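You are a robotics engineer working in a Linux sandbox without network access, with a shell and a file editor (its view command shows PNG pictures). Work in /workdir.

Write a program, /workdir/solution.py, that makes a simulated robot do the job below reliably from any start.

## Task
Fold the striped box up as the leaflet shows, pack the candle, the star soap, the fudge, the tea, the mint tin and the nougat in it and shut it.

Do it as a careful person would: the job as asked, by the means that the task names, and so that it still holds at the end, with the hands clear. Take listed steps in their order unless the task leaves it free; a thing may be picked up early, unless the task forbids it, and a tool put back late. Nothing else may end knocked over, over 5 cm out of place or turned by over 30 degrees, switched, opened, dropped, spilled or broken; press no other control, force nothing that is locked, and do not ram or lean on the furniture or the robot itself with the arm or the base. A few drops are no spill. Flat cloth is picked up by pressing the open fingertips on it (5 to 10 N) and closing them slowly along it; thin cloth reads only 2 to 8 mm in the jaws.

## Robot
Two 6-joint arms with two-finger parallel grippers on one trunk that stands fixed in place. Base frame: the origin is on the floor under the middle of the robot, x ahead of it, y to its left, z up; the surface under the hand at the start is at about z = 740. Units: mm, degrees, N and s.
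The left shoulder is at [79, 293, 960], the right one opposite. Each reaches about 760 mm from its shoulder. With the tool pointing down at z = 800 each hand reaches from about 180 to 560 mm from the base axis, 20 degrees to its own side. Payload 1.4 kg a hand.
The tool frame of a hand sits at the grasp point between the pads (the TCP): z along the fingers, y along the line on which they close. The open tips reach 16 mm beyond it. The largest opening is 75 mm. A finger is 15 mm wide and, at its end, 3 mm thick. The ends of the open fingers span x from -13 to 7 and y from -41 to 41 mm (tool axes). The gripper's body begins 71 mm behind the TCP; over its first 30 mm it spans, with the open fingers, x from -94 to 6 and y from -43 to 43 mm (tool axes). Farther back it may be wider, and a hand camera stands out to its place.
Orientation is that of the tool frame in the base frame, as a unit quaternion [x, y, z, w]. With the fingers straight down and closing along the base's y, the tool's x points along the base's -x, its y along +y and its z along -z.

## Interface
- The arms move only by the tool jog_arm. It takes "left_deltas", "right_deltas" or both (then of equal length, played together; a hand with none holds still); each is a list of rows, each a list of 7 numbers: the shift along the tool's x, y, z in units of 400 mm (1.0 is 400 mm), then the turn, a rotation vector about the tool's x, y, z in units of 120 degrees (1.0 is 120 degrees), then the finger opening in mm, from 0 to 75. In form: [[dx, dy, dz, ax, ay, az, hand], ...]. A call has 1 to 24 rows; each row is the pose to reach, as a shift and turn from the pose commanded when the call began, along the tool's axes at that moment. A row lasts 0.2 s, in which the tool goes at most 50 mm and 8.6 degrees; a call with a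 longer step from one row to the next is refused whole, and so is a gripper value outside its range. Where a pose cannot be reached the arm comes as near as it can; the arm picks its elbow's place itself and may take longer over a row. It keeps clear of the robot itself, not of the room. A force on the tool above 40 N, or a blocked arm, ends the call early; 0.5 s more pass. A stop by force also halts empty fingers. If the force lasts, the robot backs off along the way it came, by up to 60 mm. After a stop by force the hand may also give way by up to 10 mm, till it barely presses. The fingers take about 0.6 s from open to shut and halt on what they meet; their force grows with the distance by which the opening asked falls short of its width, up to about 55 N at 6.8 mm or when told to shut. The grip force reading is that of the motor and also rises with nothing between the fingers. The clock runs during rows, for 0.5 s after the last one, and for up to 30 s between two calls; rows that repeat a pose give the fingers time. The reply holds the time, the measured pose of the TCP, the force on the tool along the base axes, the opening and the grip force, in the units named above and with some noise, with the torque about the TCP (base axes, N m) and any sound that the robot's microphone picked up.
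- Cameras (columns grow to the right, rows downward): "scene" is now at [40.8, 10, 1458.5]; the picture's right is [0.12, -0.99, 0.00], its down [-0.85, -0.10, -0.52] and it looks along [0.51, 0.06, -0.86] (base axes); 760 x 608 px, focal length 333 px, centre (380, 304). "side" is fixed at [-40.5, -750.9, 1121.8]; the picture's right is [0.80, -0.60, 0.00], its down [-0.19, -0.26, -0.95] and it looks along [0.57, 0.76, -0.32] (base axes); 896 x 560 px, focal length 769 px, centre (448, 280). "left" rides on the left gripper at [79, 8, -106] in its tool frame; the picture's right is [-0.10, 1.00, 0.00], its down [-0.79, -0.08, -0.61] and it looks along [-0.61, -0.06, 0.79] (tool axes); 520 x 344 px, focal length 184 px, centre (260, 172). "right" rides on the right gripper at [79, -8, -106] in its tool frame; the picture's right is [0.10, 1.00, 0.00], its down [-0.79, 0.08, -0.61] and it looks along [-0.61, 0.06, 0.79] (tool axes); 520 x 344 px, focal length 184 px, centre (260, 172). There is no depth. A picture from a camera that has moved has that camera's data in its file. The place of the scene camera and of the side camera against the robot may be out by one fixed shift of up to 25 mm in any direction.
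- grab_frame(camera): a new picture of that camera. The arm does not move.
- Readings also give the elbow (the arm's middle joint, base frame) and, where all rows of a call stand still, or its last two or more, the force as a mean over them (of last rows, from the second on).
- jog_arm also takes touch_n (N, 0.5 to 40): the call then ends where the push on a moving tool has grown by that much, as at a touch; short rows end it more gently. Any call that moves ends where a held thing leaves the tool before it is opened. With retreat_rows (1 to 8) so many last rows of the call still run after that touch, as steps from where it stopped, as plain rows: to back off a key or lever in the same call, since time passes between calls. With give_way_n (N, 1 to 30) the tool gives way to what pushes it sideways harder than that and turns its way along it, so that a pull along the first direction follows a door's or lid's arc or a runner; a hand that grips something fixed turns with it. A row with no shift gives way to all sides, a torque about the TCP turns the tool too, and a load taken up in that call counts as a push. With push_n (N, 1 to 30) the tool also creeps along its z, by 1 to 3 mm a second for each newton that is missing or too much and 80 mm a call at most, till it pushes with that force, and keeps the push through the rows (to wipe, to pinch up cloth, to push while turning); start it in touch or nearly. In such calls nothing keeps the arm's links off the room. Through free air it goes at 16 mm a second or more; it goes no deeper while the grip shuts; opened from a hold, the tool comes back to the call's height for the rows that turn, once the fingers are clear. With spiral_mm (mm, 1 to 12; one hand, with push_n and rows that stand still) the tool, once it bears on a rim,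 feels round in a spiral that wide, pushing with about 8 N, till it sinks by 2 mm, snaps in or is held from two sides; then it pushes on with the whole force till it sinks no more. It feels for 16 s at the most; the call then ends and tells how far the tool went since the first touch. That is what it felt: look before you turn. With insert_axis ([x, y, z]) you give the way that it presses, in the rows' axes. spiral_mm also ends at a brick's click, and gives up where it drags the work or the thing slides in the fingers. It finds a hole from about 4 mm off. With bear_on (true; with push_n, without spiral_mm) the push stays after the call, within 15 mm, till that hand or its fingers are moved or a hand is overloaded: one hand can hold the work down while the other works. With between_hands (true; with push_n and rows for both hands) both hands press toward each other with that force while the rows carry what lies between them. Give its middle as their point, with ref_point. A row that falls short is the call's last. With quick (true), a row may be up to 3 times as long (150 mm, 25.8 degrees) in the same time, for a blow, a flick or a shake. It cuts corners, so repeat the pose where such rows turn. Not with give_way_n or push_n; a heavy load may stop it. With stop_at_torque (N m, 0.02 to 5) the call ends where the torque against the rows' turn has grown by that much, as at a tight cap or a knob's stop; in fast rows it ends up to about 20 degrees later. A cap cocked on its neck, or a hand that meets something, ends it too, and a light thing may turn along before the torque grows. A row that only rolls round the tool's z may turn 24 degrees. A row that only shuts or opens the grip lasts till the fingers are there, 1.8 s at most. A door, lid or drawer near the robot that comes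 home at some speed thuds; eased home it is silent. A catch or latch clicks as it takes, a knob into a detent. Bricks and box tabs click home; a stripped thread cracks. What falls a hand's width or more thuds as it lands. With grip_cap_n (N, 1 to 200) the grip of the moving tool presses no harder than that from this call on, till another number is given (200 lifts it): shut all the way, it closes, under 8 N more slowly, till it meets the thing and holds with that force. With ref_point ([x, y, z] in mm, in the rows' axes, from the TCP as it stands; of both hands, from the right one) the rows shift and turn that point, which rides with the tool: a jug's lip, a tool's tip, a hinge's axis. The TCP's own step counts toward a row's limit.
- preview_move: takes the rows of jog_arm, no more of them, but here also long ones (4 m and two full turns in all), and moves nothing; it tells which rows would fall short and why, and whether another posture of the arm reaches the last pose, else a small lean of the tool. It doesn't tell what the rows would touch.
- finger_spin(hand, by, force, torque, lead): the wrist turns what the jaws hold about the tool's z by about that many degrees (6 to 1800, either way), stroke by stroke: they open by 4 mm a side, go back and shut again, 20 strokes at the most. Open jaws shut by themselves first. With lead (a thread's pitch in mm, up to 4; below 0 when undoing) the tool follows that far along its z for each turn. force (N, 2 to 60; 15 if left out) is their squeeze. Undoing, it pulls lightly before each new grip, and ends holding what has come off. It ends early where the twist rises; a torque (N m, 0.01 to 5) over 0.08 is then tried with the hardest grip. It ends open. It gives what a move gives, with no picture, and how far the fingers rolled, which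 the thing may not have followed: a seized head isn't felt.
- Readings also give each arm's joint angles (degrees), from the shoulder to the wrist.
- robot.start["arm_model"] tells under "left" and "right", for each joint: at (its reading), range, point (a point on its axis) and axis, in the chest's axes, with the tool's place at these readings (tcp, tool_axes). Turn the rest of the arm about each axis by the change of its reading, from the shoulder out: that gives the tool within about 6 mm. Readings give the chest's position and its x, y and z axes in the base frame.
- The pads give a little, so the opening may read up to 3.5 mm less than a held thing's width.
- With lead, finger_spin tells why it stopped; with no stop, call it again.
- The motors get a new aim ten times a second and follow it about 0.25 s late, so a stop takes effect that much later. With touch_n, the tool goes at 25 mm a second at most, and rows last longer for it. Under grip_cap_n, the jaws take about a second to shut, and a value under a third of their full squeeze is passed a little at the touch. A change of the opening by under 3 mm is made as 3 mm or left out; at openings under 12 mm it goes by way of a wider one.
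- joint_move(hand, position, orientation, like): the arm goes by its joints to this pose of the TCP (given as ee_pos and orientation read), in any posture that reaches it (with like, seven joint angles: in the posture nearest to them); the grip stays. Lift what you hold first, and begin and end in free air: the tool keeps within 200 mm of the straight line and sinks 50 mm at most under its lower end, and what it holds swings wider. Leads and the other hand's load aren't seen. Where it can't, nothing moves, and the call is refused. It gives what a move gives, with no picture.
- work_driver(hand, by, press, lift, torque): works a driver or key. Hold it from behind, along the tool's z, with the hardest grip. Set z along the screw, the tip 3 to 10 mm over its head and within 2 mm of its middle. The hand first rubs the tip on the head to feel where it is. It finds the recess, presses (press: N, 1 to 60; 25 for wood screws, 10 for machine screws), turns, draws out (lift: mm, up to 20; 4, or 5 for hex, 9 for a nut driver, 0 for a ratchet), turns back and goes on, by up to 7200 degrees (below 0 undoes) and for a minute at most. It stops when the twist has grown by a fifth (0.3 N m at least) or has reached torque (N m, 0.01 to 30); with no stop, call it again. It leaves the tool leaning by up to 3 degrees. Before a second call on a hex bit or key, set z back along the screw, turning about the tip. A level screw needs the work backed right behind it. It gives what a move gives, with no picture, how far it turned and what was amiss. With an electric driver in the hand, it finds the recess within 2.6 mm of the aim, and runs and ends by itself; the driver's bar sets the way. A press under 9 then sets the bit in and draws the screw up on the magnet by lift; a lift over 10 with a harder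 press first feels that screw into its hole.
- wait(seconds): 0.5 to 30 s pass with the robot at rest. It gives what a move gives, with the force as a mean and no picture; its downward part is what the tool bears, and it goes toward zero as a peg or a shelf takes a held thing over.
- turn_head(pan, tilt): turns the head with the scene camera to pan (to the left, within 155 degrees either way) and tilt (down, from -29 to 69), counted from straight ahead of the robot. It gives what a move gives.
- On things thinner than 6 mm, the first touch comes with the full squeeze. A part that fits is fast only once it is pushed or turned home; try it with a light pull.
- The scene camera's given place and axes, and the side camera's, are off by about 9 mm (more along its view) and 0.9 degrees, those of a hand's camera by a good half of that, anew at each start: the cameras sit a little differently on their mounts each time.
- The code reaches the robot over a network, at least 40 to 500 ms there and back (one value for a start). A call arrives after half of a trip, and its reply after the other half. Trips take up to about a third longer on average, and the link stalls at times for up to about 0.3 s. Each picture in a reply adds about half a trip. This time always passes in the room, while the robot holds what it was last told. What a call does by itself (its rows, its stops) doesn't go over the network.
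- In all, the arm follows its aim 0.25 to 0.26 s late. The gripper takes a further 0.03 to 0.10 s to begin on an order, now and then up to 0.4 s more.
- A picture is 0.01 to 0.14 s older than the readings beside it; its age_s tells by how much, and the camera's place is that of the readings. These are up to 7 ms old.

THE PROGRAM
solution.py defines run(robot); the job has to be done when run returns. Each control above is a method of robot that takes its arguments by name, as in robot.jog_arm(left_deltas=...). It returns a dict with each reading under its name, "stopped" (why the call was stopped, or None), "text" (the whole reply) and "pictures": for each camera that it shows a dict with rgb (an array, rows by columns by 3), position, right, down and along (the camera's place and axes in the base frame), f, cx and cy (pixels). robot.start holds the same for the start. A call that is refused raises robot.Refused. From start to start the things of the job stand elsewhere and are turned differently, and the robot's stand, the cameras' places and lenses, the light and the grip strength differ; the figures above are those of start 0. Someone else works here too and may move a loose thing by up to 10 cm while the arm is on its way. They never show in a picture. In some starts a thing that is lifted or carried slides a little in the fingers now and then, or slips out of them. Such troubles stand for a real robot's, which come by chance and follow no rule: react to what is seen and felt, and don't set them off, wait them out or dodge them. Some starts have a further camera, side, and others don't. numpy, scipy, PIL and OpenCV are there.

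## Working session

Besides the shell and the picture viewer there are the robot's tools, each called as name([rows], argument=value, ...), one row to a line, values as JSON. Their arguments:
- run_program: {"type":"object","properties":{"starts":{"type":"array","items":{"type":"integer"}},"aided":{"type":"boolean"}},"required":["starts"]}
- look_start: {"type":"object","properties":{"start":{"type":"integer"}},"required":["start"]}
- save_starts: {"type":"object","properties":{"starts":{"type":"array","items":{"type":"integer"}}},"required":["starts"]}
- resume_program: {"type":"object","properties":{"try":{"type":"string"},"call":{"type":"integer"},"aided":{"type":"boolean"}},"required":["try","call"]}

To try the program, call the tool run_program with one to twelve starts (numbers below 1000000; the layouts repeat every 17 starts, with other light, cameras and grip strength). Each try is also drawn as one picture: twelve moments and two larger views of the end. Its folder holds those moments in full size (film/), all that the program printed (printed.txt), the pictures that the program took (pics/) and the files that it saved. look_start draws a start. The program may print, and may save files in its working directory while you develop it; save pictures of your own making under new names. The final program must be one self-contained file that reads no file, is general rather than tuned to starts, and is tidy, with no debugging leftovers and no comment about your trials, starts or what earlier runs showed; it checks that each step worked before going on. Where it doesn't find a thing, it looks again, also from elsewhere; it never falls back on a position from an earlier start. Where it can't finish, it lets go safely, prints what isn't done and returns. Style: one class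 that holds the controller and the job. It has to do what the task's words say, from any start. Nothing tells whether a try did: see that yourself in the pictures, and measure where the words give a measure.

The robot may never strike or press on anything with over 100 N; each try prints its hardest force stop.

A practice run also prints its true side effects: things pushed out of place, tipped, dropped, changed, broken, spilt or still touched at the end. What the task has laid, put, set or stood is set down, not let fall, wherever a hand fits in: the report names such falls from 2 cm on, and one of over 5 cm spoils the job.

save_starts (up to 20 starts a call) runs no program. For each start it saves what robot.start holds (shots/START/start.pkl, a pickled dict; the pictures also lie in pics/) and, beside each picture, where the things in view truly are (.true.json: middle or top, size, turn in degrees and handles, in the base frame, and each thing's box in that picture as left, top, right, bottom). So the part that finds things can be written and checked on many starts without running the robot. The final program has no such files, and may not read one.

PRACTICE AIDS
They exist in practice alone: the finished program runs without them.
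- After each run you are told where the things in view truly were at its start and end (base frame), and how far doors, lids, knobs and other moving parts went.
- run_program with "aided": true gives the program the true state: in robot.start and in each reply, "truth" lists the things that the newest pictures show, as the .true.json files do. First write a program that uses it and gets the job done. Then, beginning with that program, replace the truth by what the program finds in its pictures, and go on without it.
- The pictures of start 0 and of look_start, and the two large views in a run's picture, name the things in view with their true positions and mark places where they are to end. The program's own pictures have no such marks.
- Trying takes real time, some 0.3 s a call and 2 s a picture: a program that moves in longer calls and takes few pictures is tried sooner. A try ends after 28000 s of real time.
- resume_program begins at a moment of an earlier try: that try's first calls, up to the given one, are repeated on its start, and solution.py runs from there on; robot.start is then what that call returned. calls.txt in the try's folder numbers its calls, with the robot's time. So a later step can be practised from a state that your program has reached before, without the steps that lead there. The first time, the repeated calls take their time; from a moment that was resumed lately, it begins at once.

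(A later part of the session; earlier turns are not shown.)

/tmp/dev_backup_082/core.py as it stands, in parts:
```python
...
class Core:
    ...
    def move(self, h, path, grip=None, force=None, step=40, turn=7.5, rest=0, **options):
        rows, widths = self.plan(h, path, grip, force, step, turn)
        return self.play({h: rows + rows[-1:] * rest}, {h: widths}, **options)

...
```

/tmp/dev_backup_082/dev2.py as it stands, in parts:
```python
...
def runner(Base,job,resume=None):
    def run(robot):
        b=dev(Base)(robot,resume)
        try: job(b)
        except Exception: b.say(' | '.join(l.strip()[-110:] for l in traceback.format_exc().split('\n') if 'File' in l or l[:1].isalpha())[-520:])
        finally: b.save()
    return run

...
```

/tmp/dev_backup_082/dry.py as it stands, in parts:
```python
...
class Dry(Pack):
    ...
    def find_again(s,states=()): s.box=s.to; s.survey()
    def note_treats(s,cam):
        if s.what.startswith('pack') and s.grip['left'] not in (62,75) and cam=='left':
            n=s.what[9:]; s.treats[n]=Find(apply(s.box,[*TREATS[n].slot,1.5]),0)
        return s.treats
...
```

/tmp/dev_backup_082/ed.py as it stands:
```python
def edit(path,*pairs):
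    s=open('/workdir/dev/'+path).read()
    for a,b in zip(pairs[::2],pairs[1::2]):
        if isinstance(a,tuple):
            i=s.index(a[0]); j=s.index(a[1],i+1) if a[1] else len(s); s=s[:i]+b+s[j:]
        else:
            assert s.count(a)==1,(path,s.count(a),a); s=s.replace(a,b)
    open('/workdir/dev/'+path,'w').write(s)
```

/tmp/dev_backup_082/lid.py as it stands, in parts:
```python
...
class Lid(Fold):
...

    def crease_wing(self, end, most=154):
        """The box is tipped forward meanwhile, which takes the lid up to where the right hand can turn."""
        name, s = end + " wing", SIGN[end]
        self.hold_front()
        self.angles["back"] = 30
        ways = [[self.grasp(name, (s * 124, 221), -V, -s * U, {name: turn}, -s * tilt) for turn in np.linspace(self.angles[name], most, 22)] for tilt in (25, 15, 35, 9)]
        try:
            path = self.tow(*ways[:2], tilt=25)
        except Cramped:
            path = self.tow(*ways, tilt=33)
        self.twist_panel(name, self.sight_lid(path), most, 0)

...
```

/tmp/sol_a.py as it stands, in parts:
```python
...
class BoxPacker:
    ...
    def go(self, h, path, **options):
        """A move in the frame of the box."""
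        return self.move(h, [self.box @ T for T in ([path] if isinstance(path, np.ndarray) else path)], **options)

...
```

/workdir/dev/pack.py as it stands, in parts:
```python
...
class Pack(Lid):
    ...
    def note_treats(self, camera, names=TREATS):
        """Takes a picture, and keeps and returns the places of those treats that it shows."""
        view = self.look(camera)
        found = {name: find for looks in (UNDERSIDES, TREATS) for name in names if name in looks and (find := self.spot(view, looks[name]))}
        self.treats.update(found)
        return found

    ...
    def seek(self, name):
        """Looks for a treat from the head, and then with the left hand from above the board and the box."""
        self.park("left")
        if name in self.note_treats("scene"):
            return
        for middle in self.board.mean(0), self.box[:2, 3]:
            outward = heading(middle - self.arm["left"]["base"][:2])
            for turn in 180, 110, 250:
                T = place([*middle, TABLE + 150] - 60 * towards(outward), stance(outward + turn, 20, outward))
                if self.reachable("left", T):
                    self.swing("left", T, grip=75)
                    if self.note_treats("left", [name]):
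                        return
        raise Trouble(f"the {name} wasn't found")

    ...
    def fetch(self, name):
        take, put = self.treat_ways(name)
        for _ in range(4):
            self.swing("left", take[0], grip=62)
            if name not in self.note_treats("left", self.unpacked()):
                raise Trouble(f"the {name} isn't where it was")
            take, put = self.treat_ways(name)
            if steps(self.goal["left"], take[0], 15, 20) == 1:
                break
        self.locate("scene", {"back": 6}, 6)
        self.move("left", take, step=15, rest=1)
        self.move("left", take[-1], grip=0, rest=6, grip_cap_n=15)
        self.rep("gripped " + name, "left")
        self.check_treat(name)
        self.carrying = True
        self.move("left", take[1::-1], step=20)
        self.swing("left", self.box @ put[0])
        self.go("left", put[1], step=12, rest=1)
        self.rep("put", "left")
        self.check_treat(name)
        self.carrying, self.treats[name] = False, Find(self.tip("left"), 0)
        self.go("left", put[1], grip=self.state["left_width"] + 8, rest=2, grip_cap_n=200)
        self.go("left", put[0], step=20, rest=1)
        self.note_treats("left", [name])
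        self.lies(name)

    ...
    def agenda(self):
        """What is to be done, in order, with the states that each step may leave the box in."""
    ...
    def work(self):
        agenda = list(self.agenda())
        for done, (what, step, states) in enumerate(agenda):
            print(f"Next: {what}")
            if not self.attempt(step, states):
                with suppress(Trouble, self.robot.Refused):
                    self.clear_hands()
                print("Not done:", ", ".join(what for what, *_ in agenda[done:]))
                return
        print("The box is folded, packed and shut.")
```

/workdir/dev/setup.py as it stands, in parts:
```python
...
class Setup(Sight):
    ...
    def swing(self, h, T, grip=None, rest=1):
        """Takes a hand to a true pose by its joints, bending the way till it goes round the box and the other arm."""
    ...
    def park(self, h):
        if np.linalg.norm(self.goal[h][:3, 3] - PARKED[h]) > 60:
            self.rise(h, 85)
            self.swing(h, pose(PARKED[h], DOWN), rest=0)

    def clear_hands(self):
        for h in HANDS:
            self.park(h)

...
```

```bash
cd /workdir/dev; python - <<'EOF_PY'
from ed import edit
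edit('pack.py','''        self.park("left")
        if name in self.note_treats("scene"):''','''        self.clear_hands()
        if name in self.note_treats("scene"):''',
'''        self.move("left", take[1::-1], step=20)
        self.swing("left", self.box @ put[0])
        self.go("left", put[1], step=12, rest=1)
''','''        try:
            self.move("left", take[1::-1], step=20)
            self.swing("left", self.box @ put[0])
        except Trouble as trouble:
            if "held thing left" not in str(trouble):
                self.swing("left", take[0])
                self.move("left", take[1:], step=15, rest=1)
            raise
        self.go("left", put[1], step=12, rest=1)
''')
edit('lid.py','most=154):','most=161):')
edit('dry.py','def note_treats(s,cam):','def note_treats(s,cam,names=0):')
EOF_PY
tail -18 dry.py; grep -h "DONE raise the back\|DONE crease\|DONE check" ../runs/088_start1004/log.txt | cut -c1-50; grep -c . ../runs/088_start1004/calls.txt; cat /workdir/dev/S
```

```text
    b.chart(view)
    for k in TREATS:
        f=b.spot(view,k)
        b.treats[k]=f or Find(np.r_[b.board.mean(0),TABLE+9],0)
    b.state=dict(st); return b
if __name__=='__main__':
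  for n in sys.argv[1:]:
    t=time.time(); b=make(int(n.split(":")[0])%17); res='ok'
    if ':' in n:
        S=pickle.load(open(glob.glob(f'/workdir/runs/{n.split(":")[1]}_start{n.split(":")[0]}/1.state')[0],'rb'))
        b.__dict__.update({k:S[k] for k in ('offset','edge','board','box')})
        for k in 'free','clear': m=S[k]<=0; setattr(b,k,3*np.float32(distance_transform_edt(~m)-distance_transform_edt(m)))
    for what,step,_ in b.agenda():
        b.what=what
        try: b.caution=dict.fromkeys(b.caution,0); step()
        except Trouble as e: res=f'FAIL {what}: {e}'; break
    print('==',n,f'edge {b.edge:.0f}',res,f'{time.time()-t:.0f}s')
    print('   '+' | '.join(f"{''.join(w[0] for w in o[0].split() if w!='the')} "+(f"{o[4][0]:.0f},{o[4][1]:.0f},{o[5]%360:.0f} s{o[9]:.0f} t{o[11]:.0f}" if o[1]=='route' else f"TIGHT {o[2][0]} {o[3]:.0f}") for o in b.out if o[1]=='route' or o[3]<-3),flush=True)
490 1079s DONE raise the back wall front=90 fs=89 
503 1121s DONE crease the near wing front=90 fs=89
516 1165s DONE crease the far wing front=90 fs=89 
529 1204s DONE crease the flap front=90 fs=89 top=
659 1448s DONE check that all is packed front=90 f
733
#!/bin/bash
# summary of runs: troubles, stops and the last line
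for d in /workdir/runs/$1*; do echo "== $(basename $d) strokes $(grep -c ' stroke ' $d/log.txt) brings $(grep -c ' bring ' $d/log.txt)"
 (grep -E "TROUBLE|REFUSED|Trouble|Error|  # " $d/log.txt | grep -v -E "held thing left|heard: click" | head -${2:-6}; grep DONE $d/log.txt | tail -1) | sort -n -s -k1,1 | sed -E 's/ +/ /g; s/\[ /[/g; s/File "[^"]*\/([a-z0-9]+).py", line/\1/g; s/Traceback .most recent call last.: //' | cut -c1-${3:-190}; done
```

```bash
cd /workdir/dev; sed -i 's/f=b.spot(view,k)/f=b.spot(view,TREATS[k])/' dry.py; rm -rf /tmp/dryA; mkdir /tmp/dryA; cp *.py /tmp/dryA/; sed -i "s#/workdir/dev#/tmp/dryA#" /tmp/dryA/dry.py; (cd /tmp/dryA; OMP_NUM_THREADS=1 nohup python dry.py 0 1 2 3 4 5 6 7 8 9 10 11 12 13 14 15 16 > /tmp/dry161.txt 2>&1 &) ; cat > /workdir/solution.py <<'EOF_S'
import sys; sys.path.insert(0,'/workdir/dev')
from dev2 import *
from pack import *
run=runner(Pack,agenda(11),'088_start1004:11')
EOF_S
```

```text
(no output)
```

resume_program(try="088_start1004", call=490, aided=true)

```text
start 1004: the program ran to its end; ended at 1526 s after 193 calls; force stops 1, the hardest at 40 N; side effects: none; picture: runs/089_start1004/film.png
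truly, at the start (base frame, mm): striped box middle [318.0, -116.0, 741.0], turned -157.0 degrees; candle middle [378.0, 150.0, 759.0], turned 99.0 degrees; striped box inside top [318.0, -117.0, 742.0], turned -157.0 degrees; star soap middle [370.0, 220.0, 758.0], turned 86.0 degrees; fudge middle [458.0, 157.0, 758.0], turned -178.0 degrees; tea middle [452.0, 227.0, 759.0], turned 101.0 degrees; mint tin middle [538.0, 164.0, 758.0], turned 83.0 degrees; nougat middle [531.0, 234.0, 758.0], turned -171.0 degrees; striped box front wall middle [281.0, -28.0, 741.0], turned to -0.0 degrees (shut 90.0, open 0.0); striped box left side middle [426.0, -70.0, 741.0], turned to -0.0 degrees (shut 90.0, open 0.0); striped box wall top middle [270.0, -1.0, 741.0], turned to -0.0 degrees (shut 90.0, open 0.0); striped box left front ear middle [388.0, 18.0, 741.0], turned to -0.0 degrees (shut 90.0, open 0.0); striped box back wall middle [355.0, -204.0, 741.0], turned to -0.0 degrees (shut 90.0, open 0.0); striped box inner wall middle [259.0, 24.0, 741.0], turned to -0.0 degrees (shut 90.0, open 0.0); striped box right side middle [210.0, -161.0, 741.0], turned to -0.0 degrees (shut 90.0, open 0.0); striped box left back ear middle [462.0, -158.0, 741.0], turned to 0.0 degrees (shut 90.0, open 0.0)
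truly, at the end (base frame, mm): striped box middle [385.0, -108.0, 741.0], turned 178.0 degrees; candle middle [429.0, -82.0, 772.0], turned 18.0 degrees; striped box inside top [385.0, -109.0, 742.0], turned 178.0 degrees; star soap middle [340.0, -127.0, 751.0], turned 34.0 degrees; fudge middle [385.0, -137.0, 751.0], turned 88.0 degrees; tea middle [421.0, -79.0, 752.0], turned 85.0 degrees; mint tin middle [343.0, -80.0, 751.0], turned 38.0 degrees; nougat middle [417.0, -9.0, 749.0], turned 85.0 degrees; treats board middle [455.0, 192.0, 744.0], turned 95.0 degrees; striped box wall top middle [388.0, -40.0, 793.0], turned to 84.1 degrees (shut 90.0, open 0.0); striped box right front ear middle [326.0, -38.0, 767.0], turned to 89.6 degrees (shut 90.0, open 0.0); striped box front wall middle [388.0, -38.0, 767.0], turned to 89.5 degrees (shut 90.0, open 0.0); striped box lid flap middle [387.0, -47.0, 775.0], turned to 88.8 degrees (shut 90.0, open 0.0); striped box inner wall middle [388.0, -43.0, 768.0], turned to 95.1 degrees (shut 90.0, open 0.0); striped box right back ear middle [319.0, -173.0, 767.0], turned to 89.5 degrees (shut 90.0, open 0.0); striped box left front ear middle [450.0, -43.0, 767.0], turned to 89.6 degrees (shut 90.0, open 0.0)
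truly, parts that move: striped box front wall turns from 90 (shut) to 0 (open) degrees: -0 at the start, -0.2 to 90.5 on the way, 89.5 at the end; striped box left side turns from 90 (shut) to 0 (open) degrees: -0 at the start, -0 to 144.3 on the way, 89.4 at the end; striped box wall top turns from 90 (shut) to 0 (open) degrees: -0 at the start, -1.1 to 89.7 on the way, 84.1 at the end; striped box left front ear turns from 90 (shut) to 0 (open) degrees: -0 at the start, -7.4 to 152.7 on the way, 89.6 at the end; striped box back wall turns from 90 (shut) to 0 (open) degrees: -0 at the start, -1.6 to 90.5 on the way, 87.6 at the end; striped box inner wall turns from 90 (shut) to 0 (open) degrees: -0 at the start, -0.1 to 127.7 on the way, 95.1 at the end; striped box right side turns from 90 (shut) to 0 (open) degrees: -0 at the start, -0 to 148.5 on the way, 90 at the end; striped box left back ear turns from 90 (shut) to 0 (open) degrees: 0 at the start, -7.7 to 152.5 on the way, 89.5 at the end
Trouble: stopped in row 5 (left hand): the held thing left the tool; the commanded pose is now the measured one
```

```bash
cd /workdir; d=$(ls -d runs/* | tail -1); echo $d; grep -E "twisted|DONE crease|lid over|TROUBLE|shut tip|route" $d/log.txt | cut -c1-230; cat /tmp/dry161.txt
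```

```text
runs/089_start1004
490 1079s route [ 358.9 -244. ] 174.1 [ 384.2 -163.1] 154.1 n 144 slack 15.0 toll 1.0 8
501 1126s twisted near wing tip [ 55.  195.4  88.1] e [-1.4  0.9 -1.3] F [-2.  1.  2.] w 0.8 53.9 front=90 fs=89 top=87 ffe=90 inner=94 ns=90 fbe=84 nw=158 flap=-9 nbe=87 lid=3 nfe=90 [423 -118 28 y151 t24]
504 1132s DONE crease the near wing front=90 fs=89 top=87 ffe=90 inner=94 ns=90 fbe=84 nw=89 nbe=87 nfe=90 [424 -118 28 y152 t24]
504 1132s route [ 383.4 -161.5] 154.1 [ 350.6 -111.6] 144.1 n 828 slack 25.0 toll 1.0 5
515 1176s twisted far wing tip [-57.5 195.6  88.2] e [-1.   1.6 -0.8] F [-2.  1.  3.] w 1.6 28.3 front=90 fs=89 top=86 ffe=90 inner=94 ns=90 fbe=84 nw=89 flap=-21 nbe=87 lid=4 fw=160 nfe=90 [403 -73 27 y142 t23]
518 1182s DONE crease the far wing front=90 fs=89 top=86 ffe=90 inner=94 ns=90 fbe=84 nw=89 flap=-8 nbe=87 fw=91 nfe=90 [403 -72 28 y143 t24]
518 1182s route [ 354.3 -114. ] 143.9 [ 374.3 -164. ] 163.9 n 342 slack 25.0 toll 1.0 6
528 1218s twisted flap tip [ 27.9 228.6  57.5] e [-0.6  2.4  3.5] F [2. 2. 2.] w 1.6 28.6 front=90 fs=89 top=86 ffe=90 inner=94 ns=90 fbe=84 nw=89 flap=135 nbe=87 fw=91 nfe=90 [404 -109 1 y164 t1]
531 1223s DONE crease the flap front=90 fs=89 top=86 ffe=90 inner=94 ns=90 fbe=84 nw=89 flap=75 nbe=87 fw=91 nfe=90 [403 -109 1 y163 t1]
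531 1223s route [ 370.1 -163.9] 163.9 [390.1 -93.9] 173.9 n 259 slack 25.0 toll 1.0 8
548 1256s TROUBLE Trouble('stopped in row 5 (left hand): the held thing left the tool; the commanded pose is now the measured one') front=90 fs=89 top=84 ffe=90 inner=95 ns=90 fbe=84 nw=89 flap=75 nbe=86 fw=91 nfe=90 [413 -39 0 y1
669 1490s lid over tip [ 5.1 44.2 61.9] e [1.6 0.9 2.6] F [0. 2. 3.] w 74.9 0.1 front=90 fs=89 top=84 ffe=90 back=90 inner=95 ns=90 fbe=84 nw=89 flap=74 nbe=90 lid=63 fw=90 nfe=90 [385 -109 0 y177 t0]
682 1522s shut tip [-27.   57.9 190.8] e [ 1.7 -0.4  0.8] F [ 3.  1. -1.] w 74.9 0.0 front=90 fs=89 top=84 ffe=90 back=88 inner=95 ns=90 fbe=90 nw=89 flap=89 nbe=90 lid=91 fw=90 nfe=90 [385 -108 0 y178 t0]
Traceback (most recent call last):
  File "/tmp/dryA/dry.py", line 48, in <module>
    t=time.time(); b=make(int(n.split(":")[0])%17); res='ok'
                     ~~~~^^^^^^^^^^^^^^^^^^^^^^^^^
  File "/tmp/dryA/dry.py", line 41, in make
    b.chart(view)
    ~~~~~~~^^^^^^
  File "/tmp/dryA/setup.py", line 342, in chart
    colour, shown = (self.from_above(view, image, MAP_CORNER, MAP_SIZE, scale=MAP_CELL) for image in (view["chroma"], self.beside_arms(view)))
                                                                                                      ~~~~^^^^^^^^^^
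TypeError: string indices must be integers, not 'str'
```

```bash
cd /workdir; sed -i 's/b.chart(view)/b.chart([view])/' dev/dry.py /tmp/dryA/dry.py; (cd /tmp/dryA; OMP_NUM_THREADS=1 nohup python dry.py 0 1 2 3 4 5 6 7 8 9 10 11 12 13 14 15 16 > /tmp/dry161.txt 2>&1 &) ; sed -n '/DONE set the box/,$p' runs/089_start1004/log.txt | sed -E 's/ (front|fs|top|ffe|inner|ns|fbe|nw|flap|nbe|fw|nfe)=[0-9]+//g' | cut -c1-170
```

```text
539 1240s DONE set the box down [413 -39 0 y174 t0]
543 1244s   see scene 0.80 129 [-0.8  0.5 -0.2] -0.7 back 16>18~2(-0)
545 1252s gripped candle tip [  55.9 -182.9   15.3] e [ 0.3 -0.6  0.5] F [ 0. -0.  0.] w 37.1 11.2 [413 -39 0 y174 t0]
546 1254s    # ['stopped in row 5 (left hand): the held thing left the tool; the commanded pose is now the measured one']
548 1256s TROUBLE Trouble('stopped in row 5 (left hand): the held thing left the tool; the commanded pose is now the measured one') [413 -39 0 y174 t0]
557 1267s   see scene 0.77 123 [ 0.4 -0.8 -0.1] 0.3
561 1272s   see scene 0.79 138 [ 0.2  0.  -0.1] -0.1 back 17>18~2(-0)
563 1280s gripped candle tip [  56.6 -185.9   15.4] e [-0.1 -0.6  0.6] F [-0. -0.  0.] w 37.1 15.0 [413 -39 0 y174 t0]
566 1287s put tip [-43.3  27.7   9.3] e [-0.3 -0.9  1.6] F [-0. -0.  1.] w 37.1 14.7 back=19 [413 -39 0 y174 t0]
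569 1290s   lies candle [-43.7  23.6  11. ] 0 [413 -39 0 y174 t0]
569 1290s DONE pack the candle back=19 [413 -39 0 y174 t0]
575 1300s   see scene 0.78 129 [-0. -1. -0.] 0.1 back 18>17~2(19)
577 1307s gripped star soap tip [  77.4 -255.2   15.4] e [ 0.9 -0.1  0.7] F [ 0. -0.  0.] w 26.1 9.8 back=19 [413 -39 0 y174 t0]
580 1314s put tip [43.5 17.5 10.9] e [ 0.5 -1.1  3.2] F [ 1. -1.  4.] w 26.1 9.8 back=19 [413 -39 0 y174 t0]
583 1317s   lies star soap [42.9 22.6 10. ] 0 [413 -39 0 y174 t0]
583 1317s DONE pack the star soap back=19 [413 -39 0 y174 t0]
589 1326s   see scene 0.82 152 [ 0.2  0.  -0.1] 0.1 back 17>17~2(19)
591 1334s gripped fudge tip [ -22.1 -198.5   15. ] e [ 1.  -0.3  0.3] F [0. 0. 2.] w 25.7 10.8 back=19 [413 -39 0 y174 t0]
594 1342s put tip [-0.1 30.1  9.3] e [-0.1 -1.4  1.6] F [ 1. -0.  1.] w 25.7 10.5 back=19 [413 -39 0 y174 t0]
597 1345s   lies fudge [-1.  29.1 10. ] 0 [413 -39 0 y174 t0]
597 1345s DONE pack the fudge back=19 [413 -39 0 y174 t0]
603 1355s   see scene 0.81 135 [ 0.1 -0.4 -0. ] 0.0 back 17>17~2(19)
605 1362s gripped tea tip [ -11.1 -266.    16.1] e [0.1 0.  1.3] F [ 1. -0.  2.] w 37.4 15.1 back=19 [413 -39 0 y174 t0]
608 1368s put tip [-41.6 -23.3   9.1] e [1.4 0.2 1.4] F [-0. -0.  1.] w 37.4 15.5 back=19 [413 -39 0 y174 t0]
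611 1372s   lies tea [-41.7 -24.5  11. ] 0 [413 -39 0 y174 t0]
611 1372s DONE pack the tea back=19 [413 -39 0 y174 t0]
617 1381s   see scene 0.84 147 [ 0.1 -0.4 -0.1] 0.2 back 17>16~2(19)
619 1388s gripped mint tin tip [-102.  -210.2   16.1] e [ 1.3 -0.1  1.3] F [ 0. -0.  1.] w 39.0 14.4 back=19 [413 -39 0 y174 t0]
622 1395s put tip [ 43.5 -24.1  10.2] e [ 0.5 -0.6  2.5] F [-1.  0.  6.] w 39.0 14.7 back=19 [413 -39 0 y174 t0]
625 1398s   lies mint tin [ 42.9 -25.7  10. ] 0 [413 -39 0 y174 t0]
625 1398s DONE pack the mint tin back=19 [413 -39 0 y174 t0]
631 1406s   see scene 0.83 143 [ 0.3 -0.4 -0. ] 0.1 back 16>16~2(19)
633 1414s gripped nougat tip [ -88.3 -278.4   15.6] e [1.3 0.2 0.9] F [0. 0. 1.] w 23.4 15.9 back=19 [413 -39 0 y174 t0]
636 1423s put tip [  0.9 -28.4  14.3] e [ 0.9 -2.9  6.6] F [ 2. -2. 12.] w 23.0 14.0 back=19 [385 -105 0 y177 t0]
639 1426s   lies nougat [-26.9 -97.5   8. ] 0 [385 -105 0 y177 t0]
639 1426s DONE pack the nougat back=19 [385 -105 0 y177 t0]
650 1444s   see scene 0.87 128 [19.3 68.9 -0.2] 2.1 back 16>17~2(19)
652 1451s gripped candle tip [-45.8  26.5   6.9] e [-0.3  1.1  1.2] F [-2.  2.  1.] w 37.1 10.3 back=19 [385 -104 0 y177 t0]
655 1457s put tip [-41.9 -23.   19.7] e [ 1.1  0.5 12. ] F [ 4. -5. 16.] w 37.1 9.4 back=19 [385 -104 0 y177 t0]
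658 1460s   lies candle [-43.6 -27.3  31. ] 0 [385 -104 0 y177 t0]
661 1466s DONE check that all is packed back=19 [385 -104 0 y177 t0]
662 1466s   see scene 0.83 158 [ 1.9  0.5 -0.3] 1.1
669 1490s lid over tip [ 5.1 44.2 61.9] e [1.6 0.9 2.6] F [0. 2. 3.] w 74.9 0.1 back=90 lid=63 [385 -109 0 y177 t0]
671 1495s guiding tip [  4.8 -49.4  85.9] e [ 1.3 -2.3  0. ] F [ 2. -4.  2.] w 0.0 41.2 back=90 lid=64 [385 -108 0 y178 t0]
672 1497s entered tip [  6.3 -53.1  66.8] e [ 2.8 -1.9 -1.1] F [ 1. -1.  0.] w 0.0 41.7 back=90 lid=76 [385 -108 0 y178 t0]
674 1501s down tip [ 4.2 41.6 42.4] e [ 0.7  2.8 -2.6] F [1. 0. 1.] w 74.9 0.1 back=90 lid=92 [385 -108 0 y178 t0]
680 1510s   see scene 0.98 207 [-0.   4.5  0. ] 0.2 back 90>86~1(88) lid 90>92~2(91) flap 88>88~15(89)
682 1522s   see right 0.97 207 [-1.3  1.6  0.7] -0.5 back 86>86~2(88) lid 92>92~2(91) flap 88>88~24(89)
682 1522s shut tip [-27.   57.9 190.8] e [ 1.7 -0.4  0.8] F [ 3.  1. -1.] w 74.9 0.0 back=88 lid=91 [385 -108 0 y178 t0]
682 1522s DONE shut the lid back=88 lid=91 [385 -108 0 y178 t0]
683 1526s DONE take the hands away back=88 lid=91 [385 -108 0 y178 t0]
```

View /workdir/runs/089_start1004/film.png

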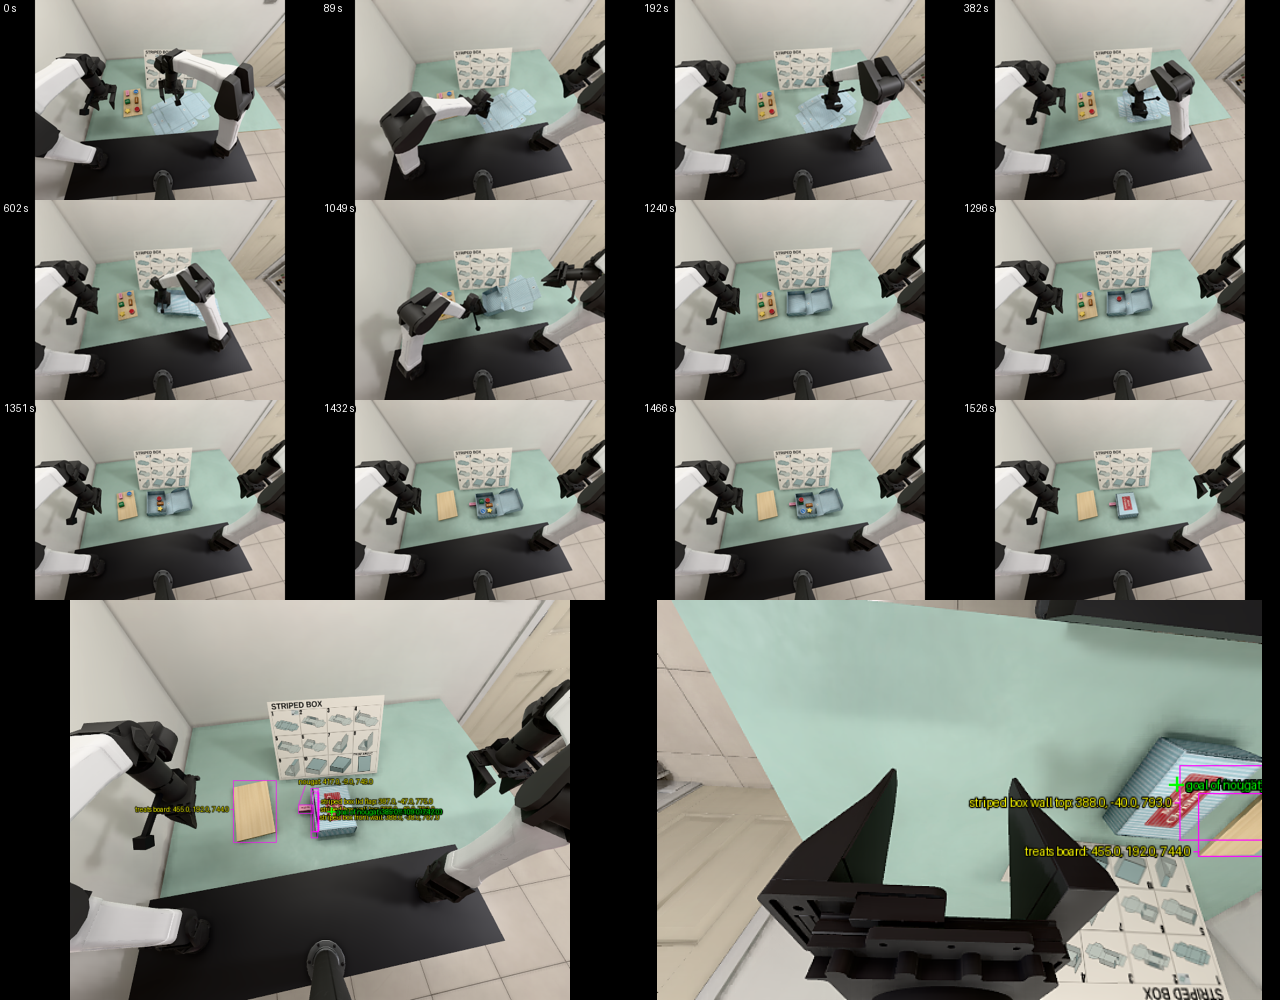

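```bash
cat /tmp/dry161.txt | tail -40; cd /workdir/dev; wc -l *.py; ps aux | grep python | head
```

```text
    87 build.py
    26 cal0.py
    27 cal1.py
    31 cal2.py
    57 cal3.py
    61 cal4.py
   298 core.py
    67 dev2.py
    58 dry.py
    46 dv.py
     8 ed.py
    16 ev.py
    24 evfit.py
    26 evs.py
    41 exp.py
   316 fold.py
    16 lg.py
   110 lib.py
   171 lid.py
    24 lint.py
    84 model.py
    18 mont.py
    23 off.py
    20 ov.py
   235 pack.py
    23 replay.py
   547 setup.py
   354 sight.py
    28 st.py
    11 tr.py
    24 treats.py
  2877 total
agent    18721  0.0  0.0   4320  2596 ?        S    22:38   0:00 grep python
```

```bash
cd /workdir/dev; cat pack.py
```

```text
from lid import *
from functools import partial


def swung(*names, **others):
    """States with one of these panels at an angle from flat to upright."""
    return [others | {name: angle} for name in names for angle in (0, 30, 60, 85)]


class Pack(Lid):
    # Treats

    def in_box(self, point):
        return (abs(apply(inv(self.box), point)[:2]) < (88, 68)).all()

    def ground(self, point):
        """The height of what a treat stands on at this place."""
        on_board = cv2.pointPolygonTest(self.board.astype(np.float32), tuple(map(float, point[:2])), False) > 0
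        return TABLE + (CARD if self.in_box(point) else BOARD if on_board else 0)

    def spot(self, view, treat):
        """Where a picture shows a treat, by the colour and size of its top; or None."""
        C, rgb = self.camera(view), blur(view["rgb"], 0.7)
        tint, bright = self.tint[view["camera"]]
        colour, light = np.log(rgb[..., ::2] / rgb[..., 1:2]) - tint, rgb.max(2)
        mask = ((colour > treat.low) & (colour < treat.high)).all(2) & (light > treat.light * bright)
        count, labels, stats, _ = cv2.connectedComponentsWithStats(cv2.dilate(mask.astype(np.uint8), disc(1)))
        best = 0.55, None
        for label in np.nonzero(stats[1:, 4] > 50)[0] + 1:
            blob = mask & (labels == label)
            top = blob & (light > 0.75 * np.percentile(light[blob], 75))
            outline = max(outlines(closed(top, 2)), key=len)[:, 0]
            sight, z = rays(view, C, outline), TABLE + BOARD
            if sight[:, 2].max() > -0.2 or outline.min() < 2 or (outline > 2 * view["centre"] - 2).any():
                continue
            for _ in range(2):
                points = C[:3, 3] + sight * (z + treat.height - C[2, 3]) / sight[:, 2:]
                z = self.ground(points.mean(0))
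            hull = cv2.convexHull(points[:, :2].astype(np.float32))
            shape = cv2.moments(hull)
            miss = abs(np.log(shape["m00"] / treat.area + 1e-9))
            middle = np.array([shape["m10"], shape["m01"]]) / max(shape["m00"], 1)
            away = min(np.linalg.norm(middle - centre) for centre in (self.board.mean(0), self.box[:2, 3]))
            solid = top.sum() / max(cv2.contourArea(cv2.convexHull(outline)), top.sum())
            fill = solid * shape["m00"] / (np.pi * cv2.minEnclosingCircle(hull)[1] ** 2)
            if miss < best[0] and away < 260 and fill > treat.fill:
                if treat.corners == 5:
                    across = np.angle((((points[:, :2] - middle) @ (1, 1j)) ** 5).sum(), deg=True) / 5 + 90
                else:
                    _, (a, b), turn = cv2.minAreaRect(hull)
                    across = turn + 90 * (a > b)
                best = miss, Find(np.r_[middle, z], across)
        return best[1]

    def note_treats(self, camera, names=TREATS):
        """Takes a picture, and keeps and returns the places of those treats that it shows."""
        view = self.look(camera)
        found = {name: find for looks in (UNDERSIDES, TREATS) for name in names if name in looks and (find := self.spot(view, looks[name]))}
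        self.treats.update(found)
        return found

    def unpacked(self):
        return [name for name in TREATS if name not in self.treats or not self.in_box(self.treats[name].foot)]

    def seek(self, name):
        """Looks for a treat from the head, and then with the left hand from above the board and the box."""
        self.clear_hands()
        if name in self.note_treats("scene"):
            return
        for middle in self.board.mean(0), self.box[:2, 3]:
            outward = heading(middle - self.arm["left"]["base"][:2])
            for turn in 180, 110, 250:
                T = place([*middle, TABLE + 150] - 60 * towards(outward), stance(outward + turn, 20, outward))
                if self.reachable("left", T):
                    self.swing("left", T, grip=75)
                    if self.note_treats("left", [name]):
                        return
        raise Trouble(f"the {name} wasn't found")

    def drop_way(self, name, lean, tilt=0):
        """From above down into a treat's place in the box; or into the roomiest one, if another treat lies there."""
        packed = KDTree([1000 * V] + [apply(inv(self.box), find.foot) for other, find in self.treats.items() if other != name and self.in_box(find.foot)])
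        slots = [np.r_[treat.slot, CARD + 0.5] for treat in (TREATS[name], *TREATS.values())]
        T = treat_hold(name, max(slots, key=lambda slot: min(packed.query(slot)[0], 34)), 270, lean, tilt)
        return [pose(UP * 68) @ T, T]

    def treat_ways(self, name):
        """How the left hand takes a treat where it lies, and how it sets it down in the box."""
        foot, across = self.treats[name]
        homeward = heading(self.arm["left"]["base"] - foot)
        headings = across + 90 + np.arange(0, 360, 360 / (TREATS[name].corners or 24))
        others = KDTree([0 * UP] + [find.foot for other, find in self.treats.items() if other != name])
        for spare, tilt, lean in product((32, 0), (0, 10, -10, 20, -20), (20, 26, 32, 38, 43)):
            put = self.drop_way(name, lean, tilt)
            for camera in sorted(headings, key=lambda camera: abs(wrap(camera - homeward + 25))):
                T = treat_hold(name, foot, camera, lean, tilt)
                take = [pose(UP * 25) @ T @ pose([0, 0, -50]), pose(UP * 25) @ T, T]
                room = others.query(apply(T, [TIP + 33 * V, TIP - 33 * V]))[0].min()
                if room > spare and all(self.reachable("left", P) for P in take + [self.box @ P for P in put]):
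                    return take, put
        raise Trouble(f"the {name} is out of reach")

    def check_treat(self, name):
        """A treat that lies on its side is gripped across its height."""
        width = self.state["left_width"]
        if abs(width - TREATS[name].width) > 8 and abs(width - TREATS[name].height) > 2:
            raise Trouble(f"the {name} isn't between the fingers")

    def fetch(self, name):
        take, put = self.treat_ways(name)
        for _ in range(4):
            self.swing("left", take[0], grip=62)
            if name not in self.note_treats("left", self.unpacked()):
                raise Trouble(f"the {name} isn't where it was")
            take, put = self.treat_ways(name)
            if steps(self.goal["left"], take[0], 15, 20) == 1:
                break
        self.locate("scene", {"back": 6}, 6)
        self.move("left", take, step=15, rest=1)
        self.move("left", take[-1], grip=0, rest=6, grip_cap_n=15)
        self.rep("gripped " + name, "left")
        self.check_treat(name)
        self.carrying = True
        try:
            self.move("left", take[1::-1], step=20)
            self.swing("left", self.box @ put[0])
        except Trouble as trouble:
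            if "held thing left" not in str(trouble):
                self.swing("left", take[0])
                self.move("left", take[1:], step=15, rest=1)
            raise
        self.go("left", put[1], step=12, rest=1)
        self.rep("put", "left")
        self.check_treat(name)
        self.carrying, self.treats[name] = False, Find(self.tip("left"), 0)
        self.go("left", put[1], grip=self.state["left_width"] + 8, rest=2, grip_cap_n=200)
        self.go("left", put[0], step=20, rest=1)
        self.note_treats("left", [name])
        self.lies(name)

    def pack(self, name):
        self.seek(name)
        if name in self.unpacked():
            self.fetch(name)
        if name in self.unpacked():
            raise Trouble(f"the {name} isn't in the box")

    def pack_strays(self):
        """Makes sure that no treat lies outside the box."""
        self.park("left")
        self.note_treats("scene")
        for name in self.unpacked():
            self.pack(name)

    # The job

    def prepare_work(self):
        """Finds the blank, calibrates on it and slides it to where the right hand can begin."""
        for h in HANDS:
            self.sync(h)
        self.survey()
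        self.calibrate(HIGH_POSTS)
        out = U * SIGN[self.first_side()]
        needs = [("right", self.stroke_ways(out * 91, out, (V, -V))), ("right", self.side_holds(self.first_side()))]
        self.bring(needs, [out * 151], (385, -255))
        self.calibrate(LOW_POSTS)

    def let_go(self):
        """Frees both hands, whatever they hold or press on."""
        opening, self.carrying = 12 if self.carrying else 55, False
        for h in sorted(HANDS, key=lambda h: -self.tip(h)[2]):
            with suppress(Trouble, self.robot.Refused):
                if h == "left" and self.box is not None and self.box[2, 2] < 0.99:
                    self.move(h, level(self.box) @ self.here(h), force=[0 * UP], turn=4)
            with suppress(Trouble, self.robot.Refused):
                if 0.4 < self.state[h + "_width"] < 45:
                    self.move(h, self.hand(h), force=[0 * UP], grip=self.state[h + "_width"] + opening, rest=4, grip_cap_n=200)
                self.goal[h], self.load[h] = self.hand(h), np.zeros(3)
                if self.tip(h)[2] < TABLE + 200:
                    self.move(h, self.goal[h] @ pose([0, 0, -30]), step=12)
            for _ in range(2):
                with suppress(Trouble, self.robot.Refused):
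                    self.back_off(h)
        self.box = self.box if self.box is None else level(self.box)

    def attempt(self, step, states, tries=5):
        """Does a step; after trouble it lets go, looks which of these states the box is in, and tries anew."""
        self.caution, self.allowance = dict.fromkeys(self.caution, 0), 0
        for count in range(tries):
            try:
                if count:
                    self.find_again(states)
                step()
                return True
            except Exception as trouble:
                self.say("TROUBLE", repr(trouble), self.ta(), self.tb())
                print(f"Trouble: {trouble}")
                self.allowance += 7 * isinstance(trouble, Cramped)
                self.let_go()
        return False

    def agenda(self):
        """What is to be done, in order, with the states that each step may leave the box in."""
        yield "prepare the work", self.prepare_work, ()
        yield "raise the sides", self.raise_sides, swung("near side", "far side")
        yield "set the sides upright", self.set_sides, swung("near side", "far side")
        yield "bend the inner wall", self.bend_inner_wall, swung("inner")
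        for end in "near", "far":
            states = swung(end + " front ear") + [{end + " side": 65}]
            yield f"fold the {end} front ear", partial(self.fold_front_ear, end), states
        yield "raise the front wall", self.raise_front_wall, FRONT_STATES[:2]
        yield "roll and lock the inner wall", self.close_front, FRONT_STATES
        for end in "far", "near":
            yield f"fold the {end} back ear", partial(self.fold_back_ear, end), swung(end + " back ear")
        yield "raise the back wall", self.raise_back_wall, swung("back")[:3]
        for end in "near", "far":
            yield f"crease the {end} wing", partial(self.crease_wing, end), swung(end + " wing", back=35)
        yield "crease the flap", self.crease_flap, swung("flap", back=18) + swung("flap", back=35)
        yield "set the box down", self.set_box_down, swung("back")[:2]
        for name in TREATS:
            yield f"pack the {name}", partial(self.pack, name), ()
        yield "check that all is packed", self.pack_strays, ()
        yield "shut the lid", self.shut_lid, LID_STATES
        yield "take the hands away", self.clear_hands, LID_STATES

    def work(self):
        agenda = list(self.agenda())
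        for done, (what, step, states) in enumerate(agenda):
            print(f"Next: {what}")
            if not self.attempt(step, states):
                with suppress(Trouble, self.robot.Refused):
                    self.clear_hands()
                print("Not done:", ", ".join(what for what, *_ in agenda[done:]))
                return
        print("The box is folded, packed and shut.")
```

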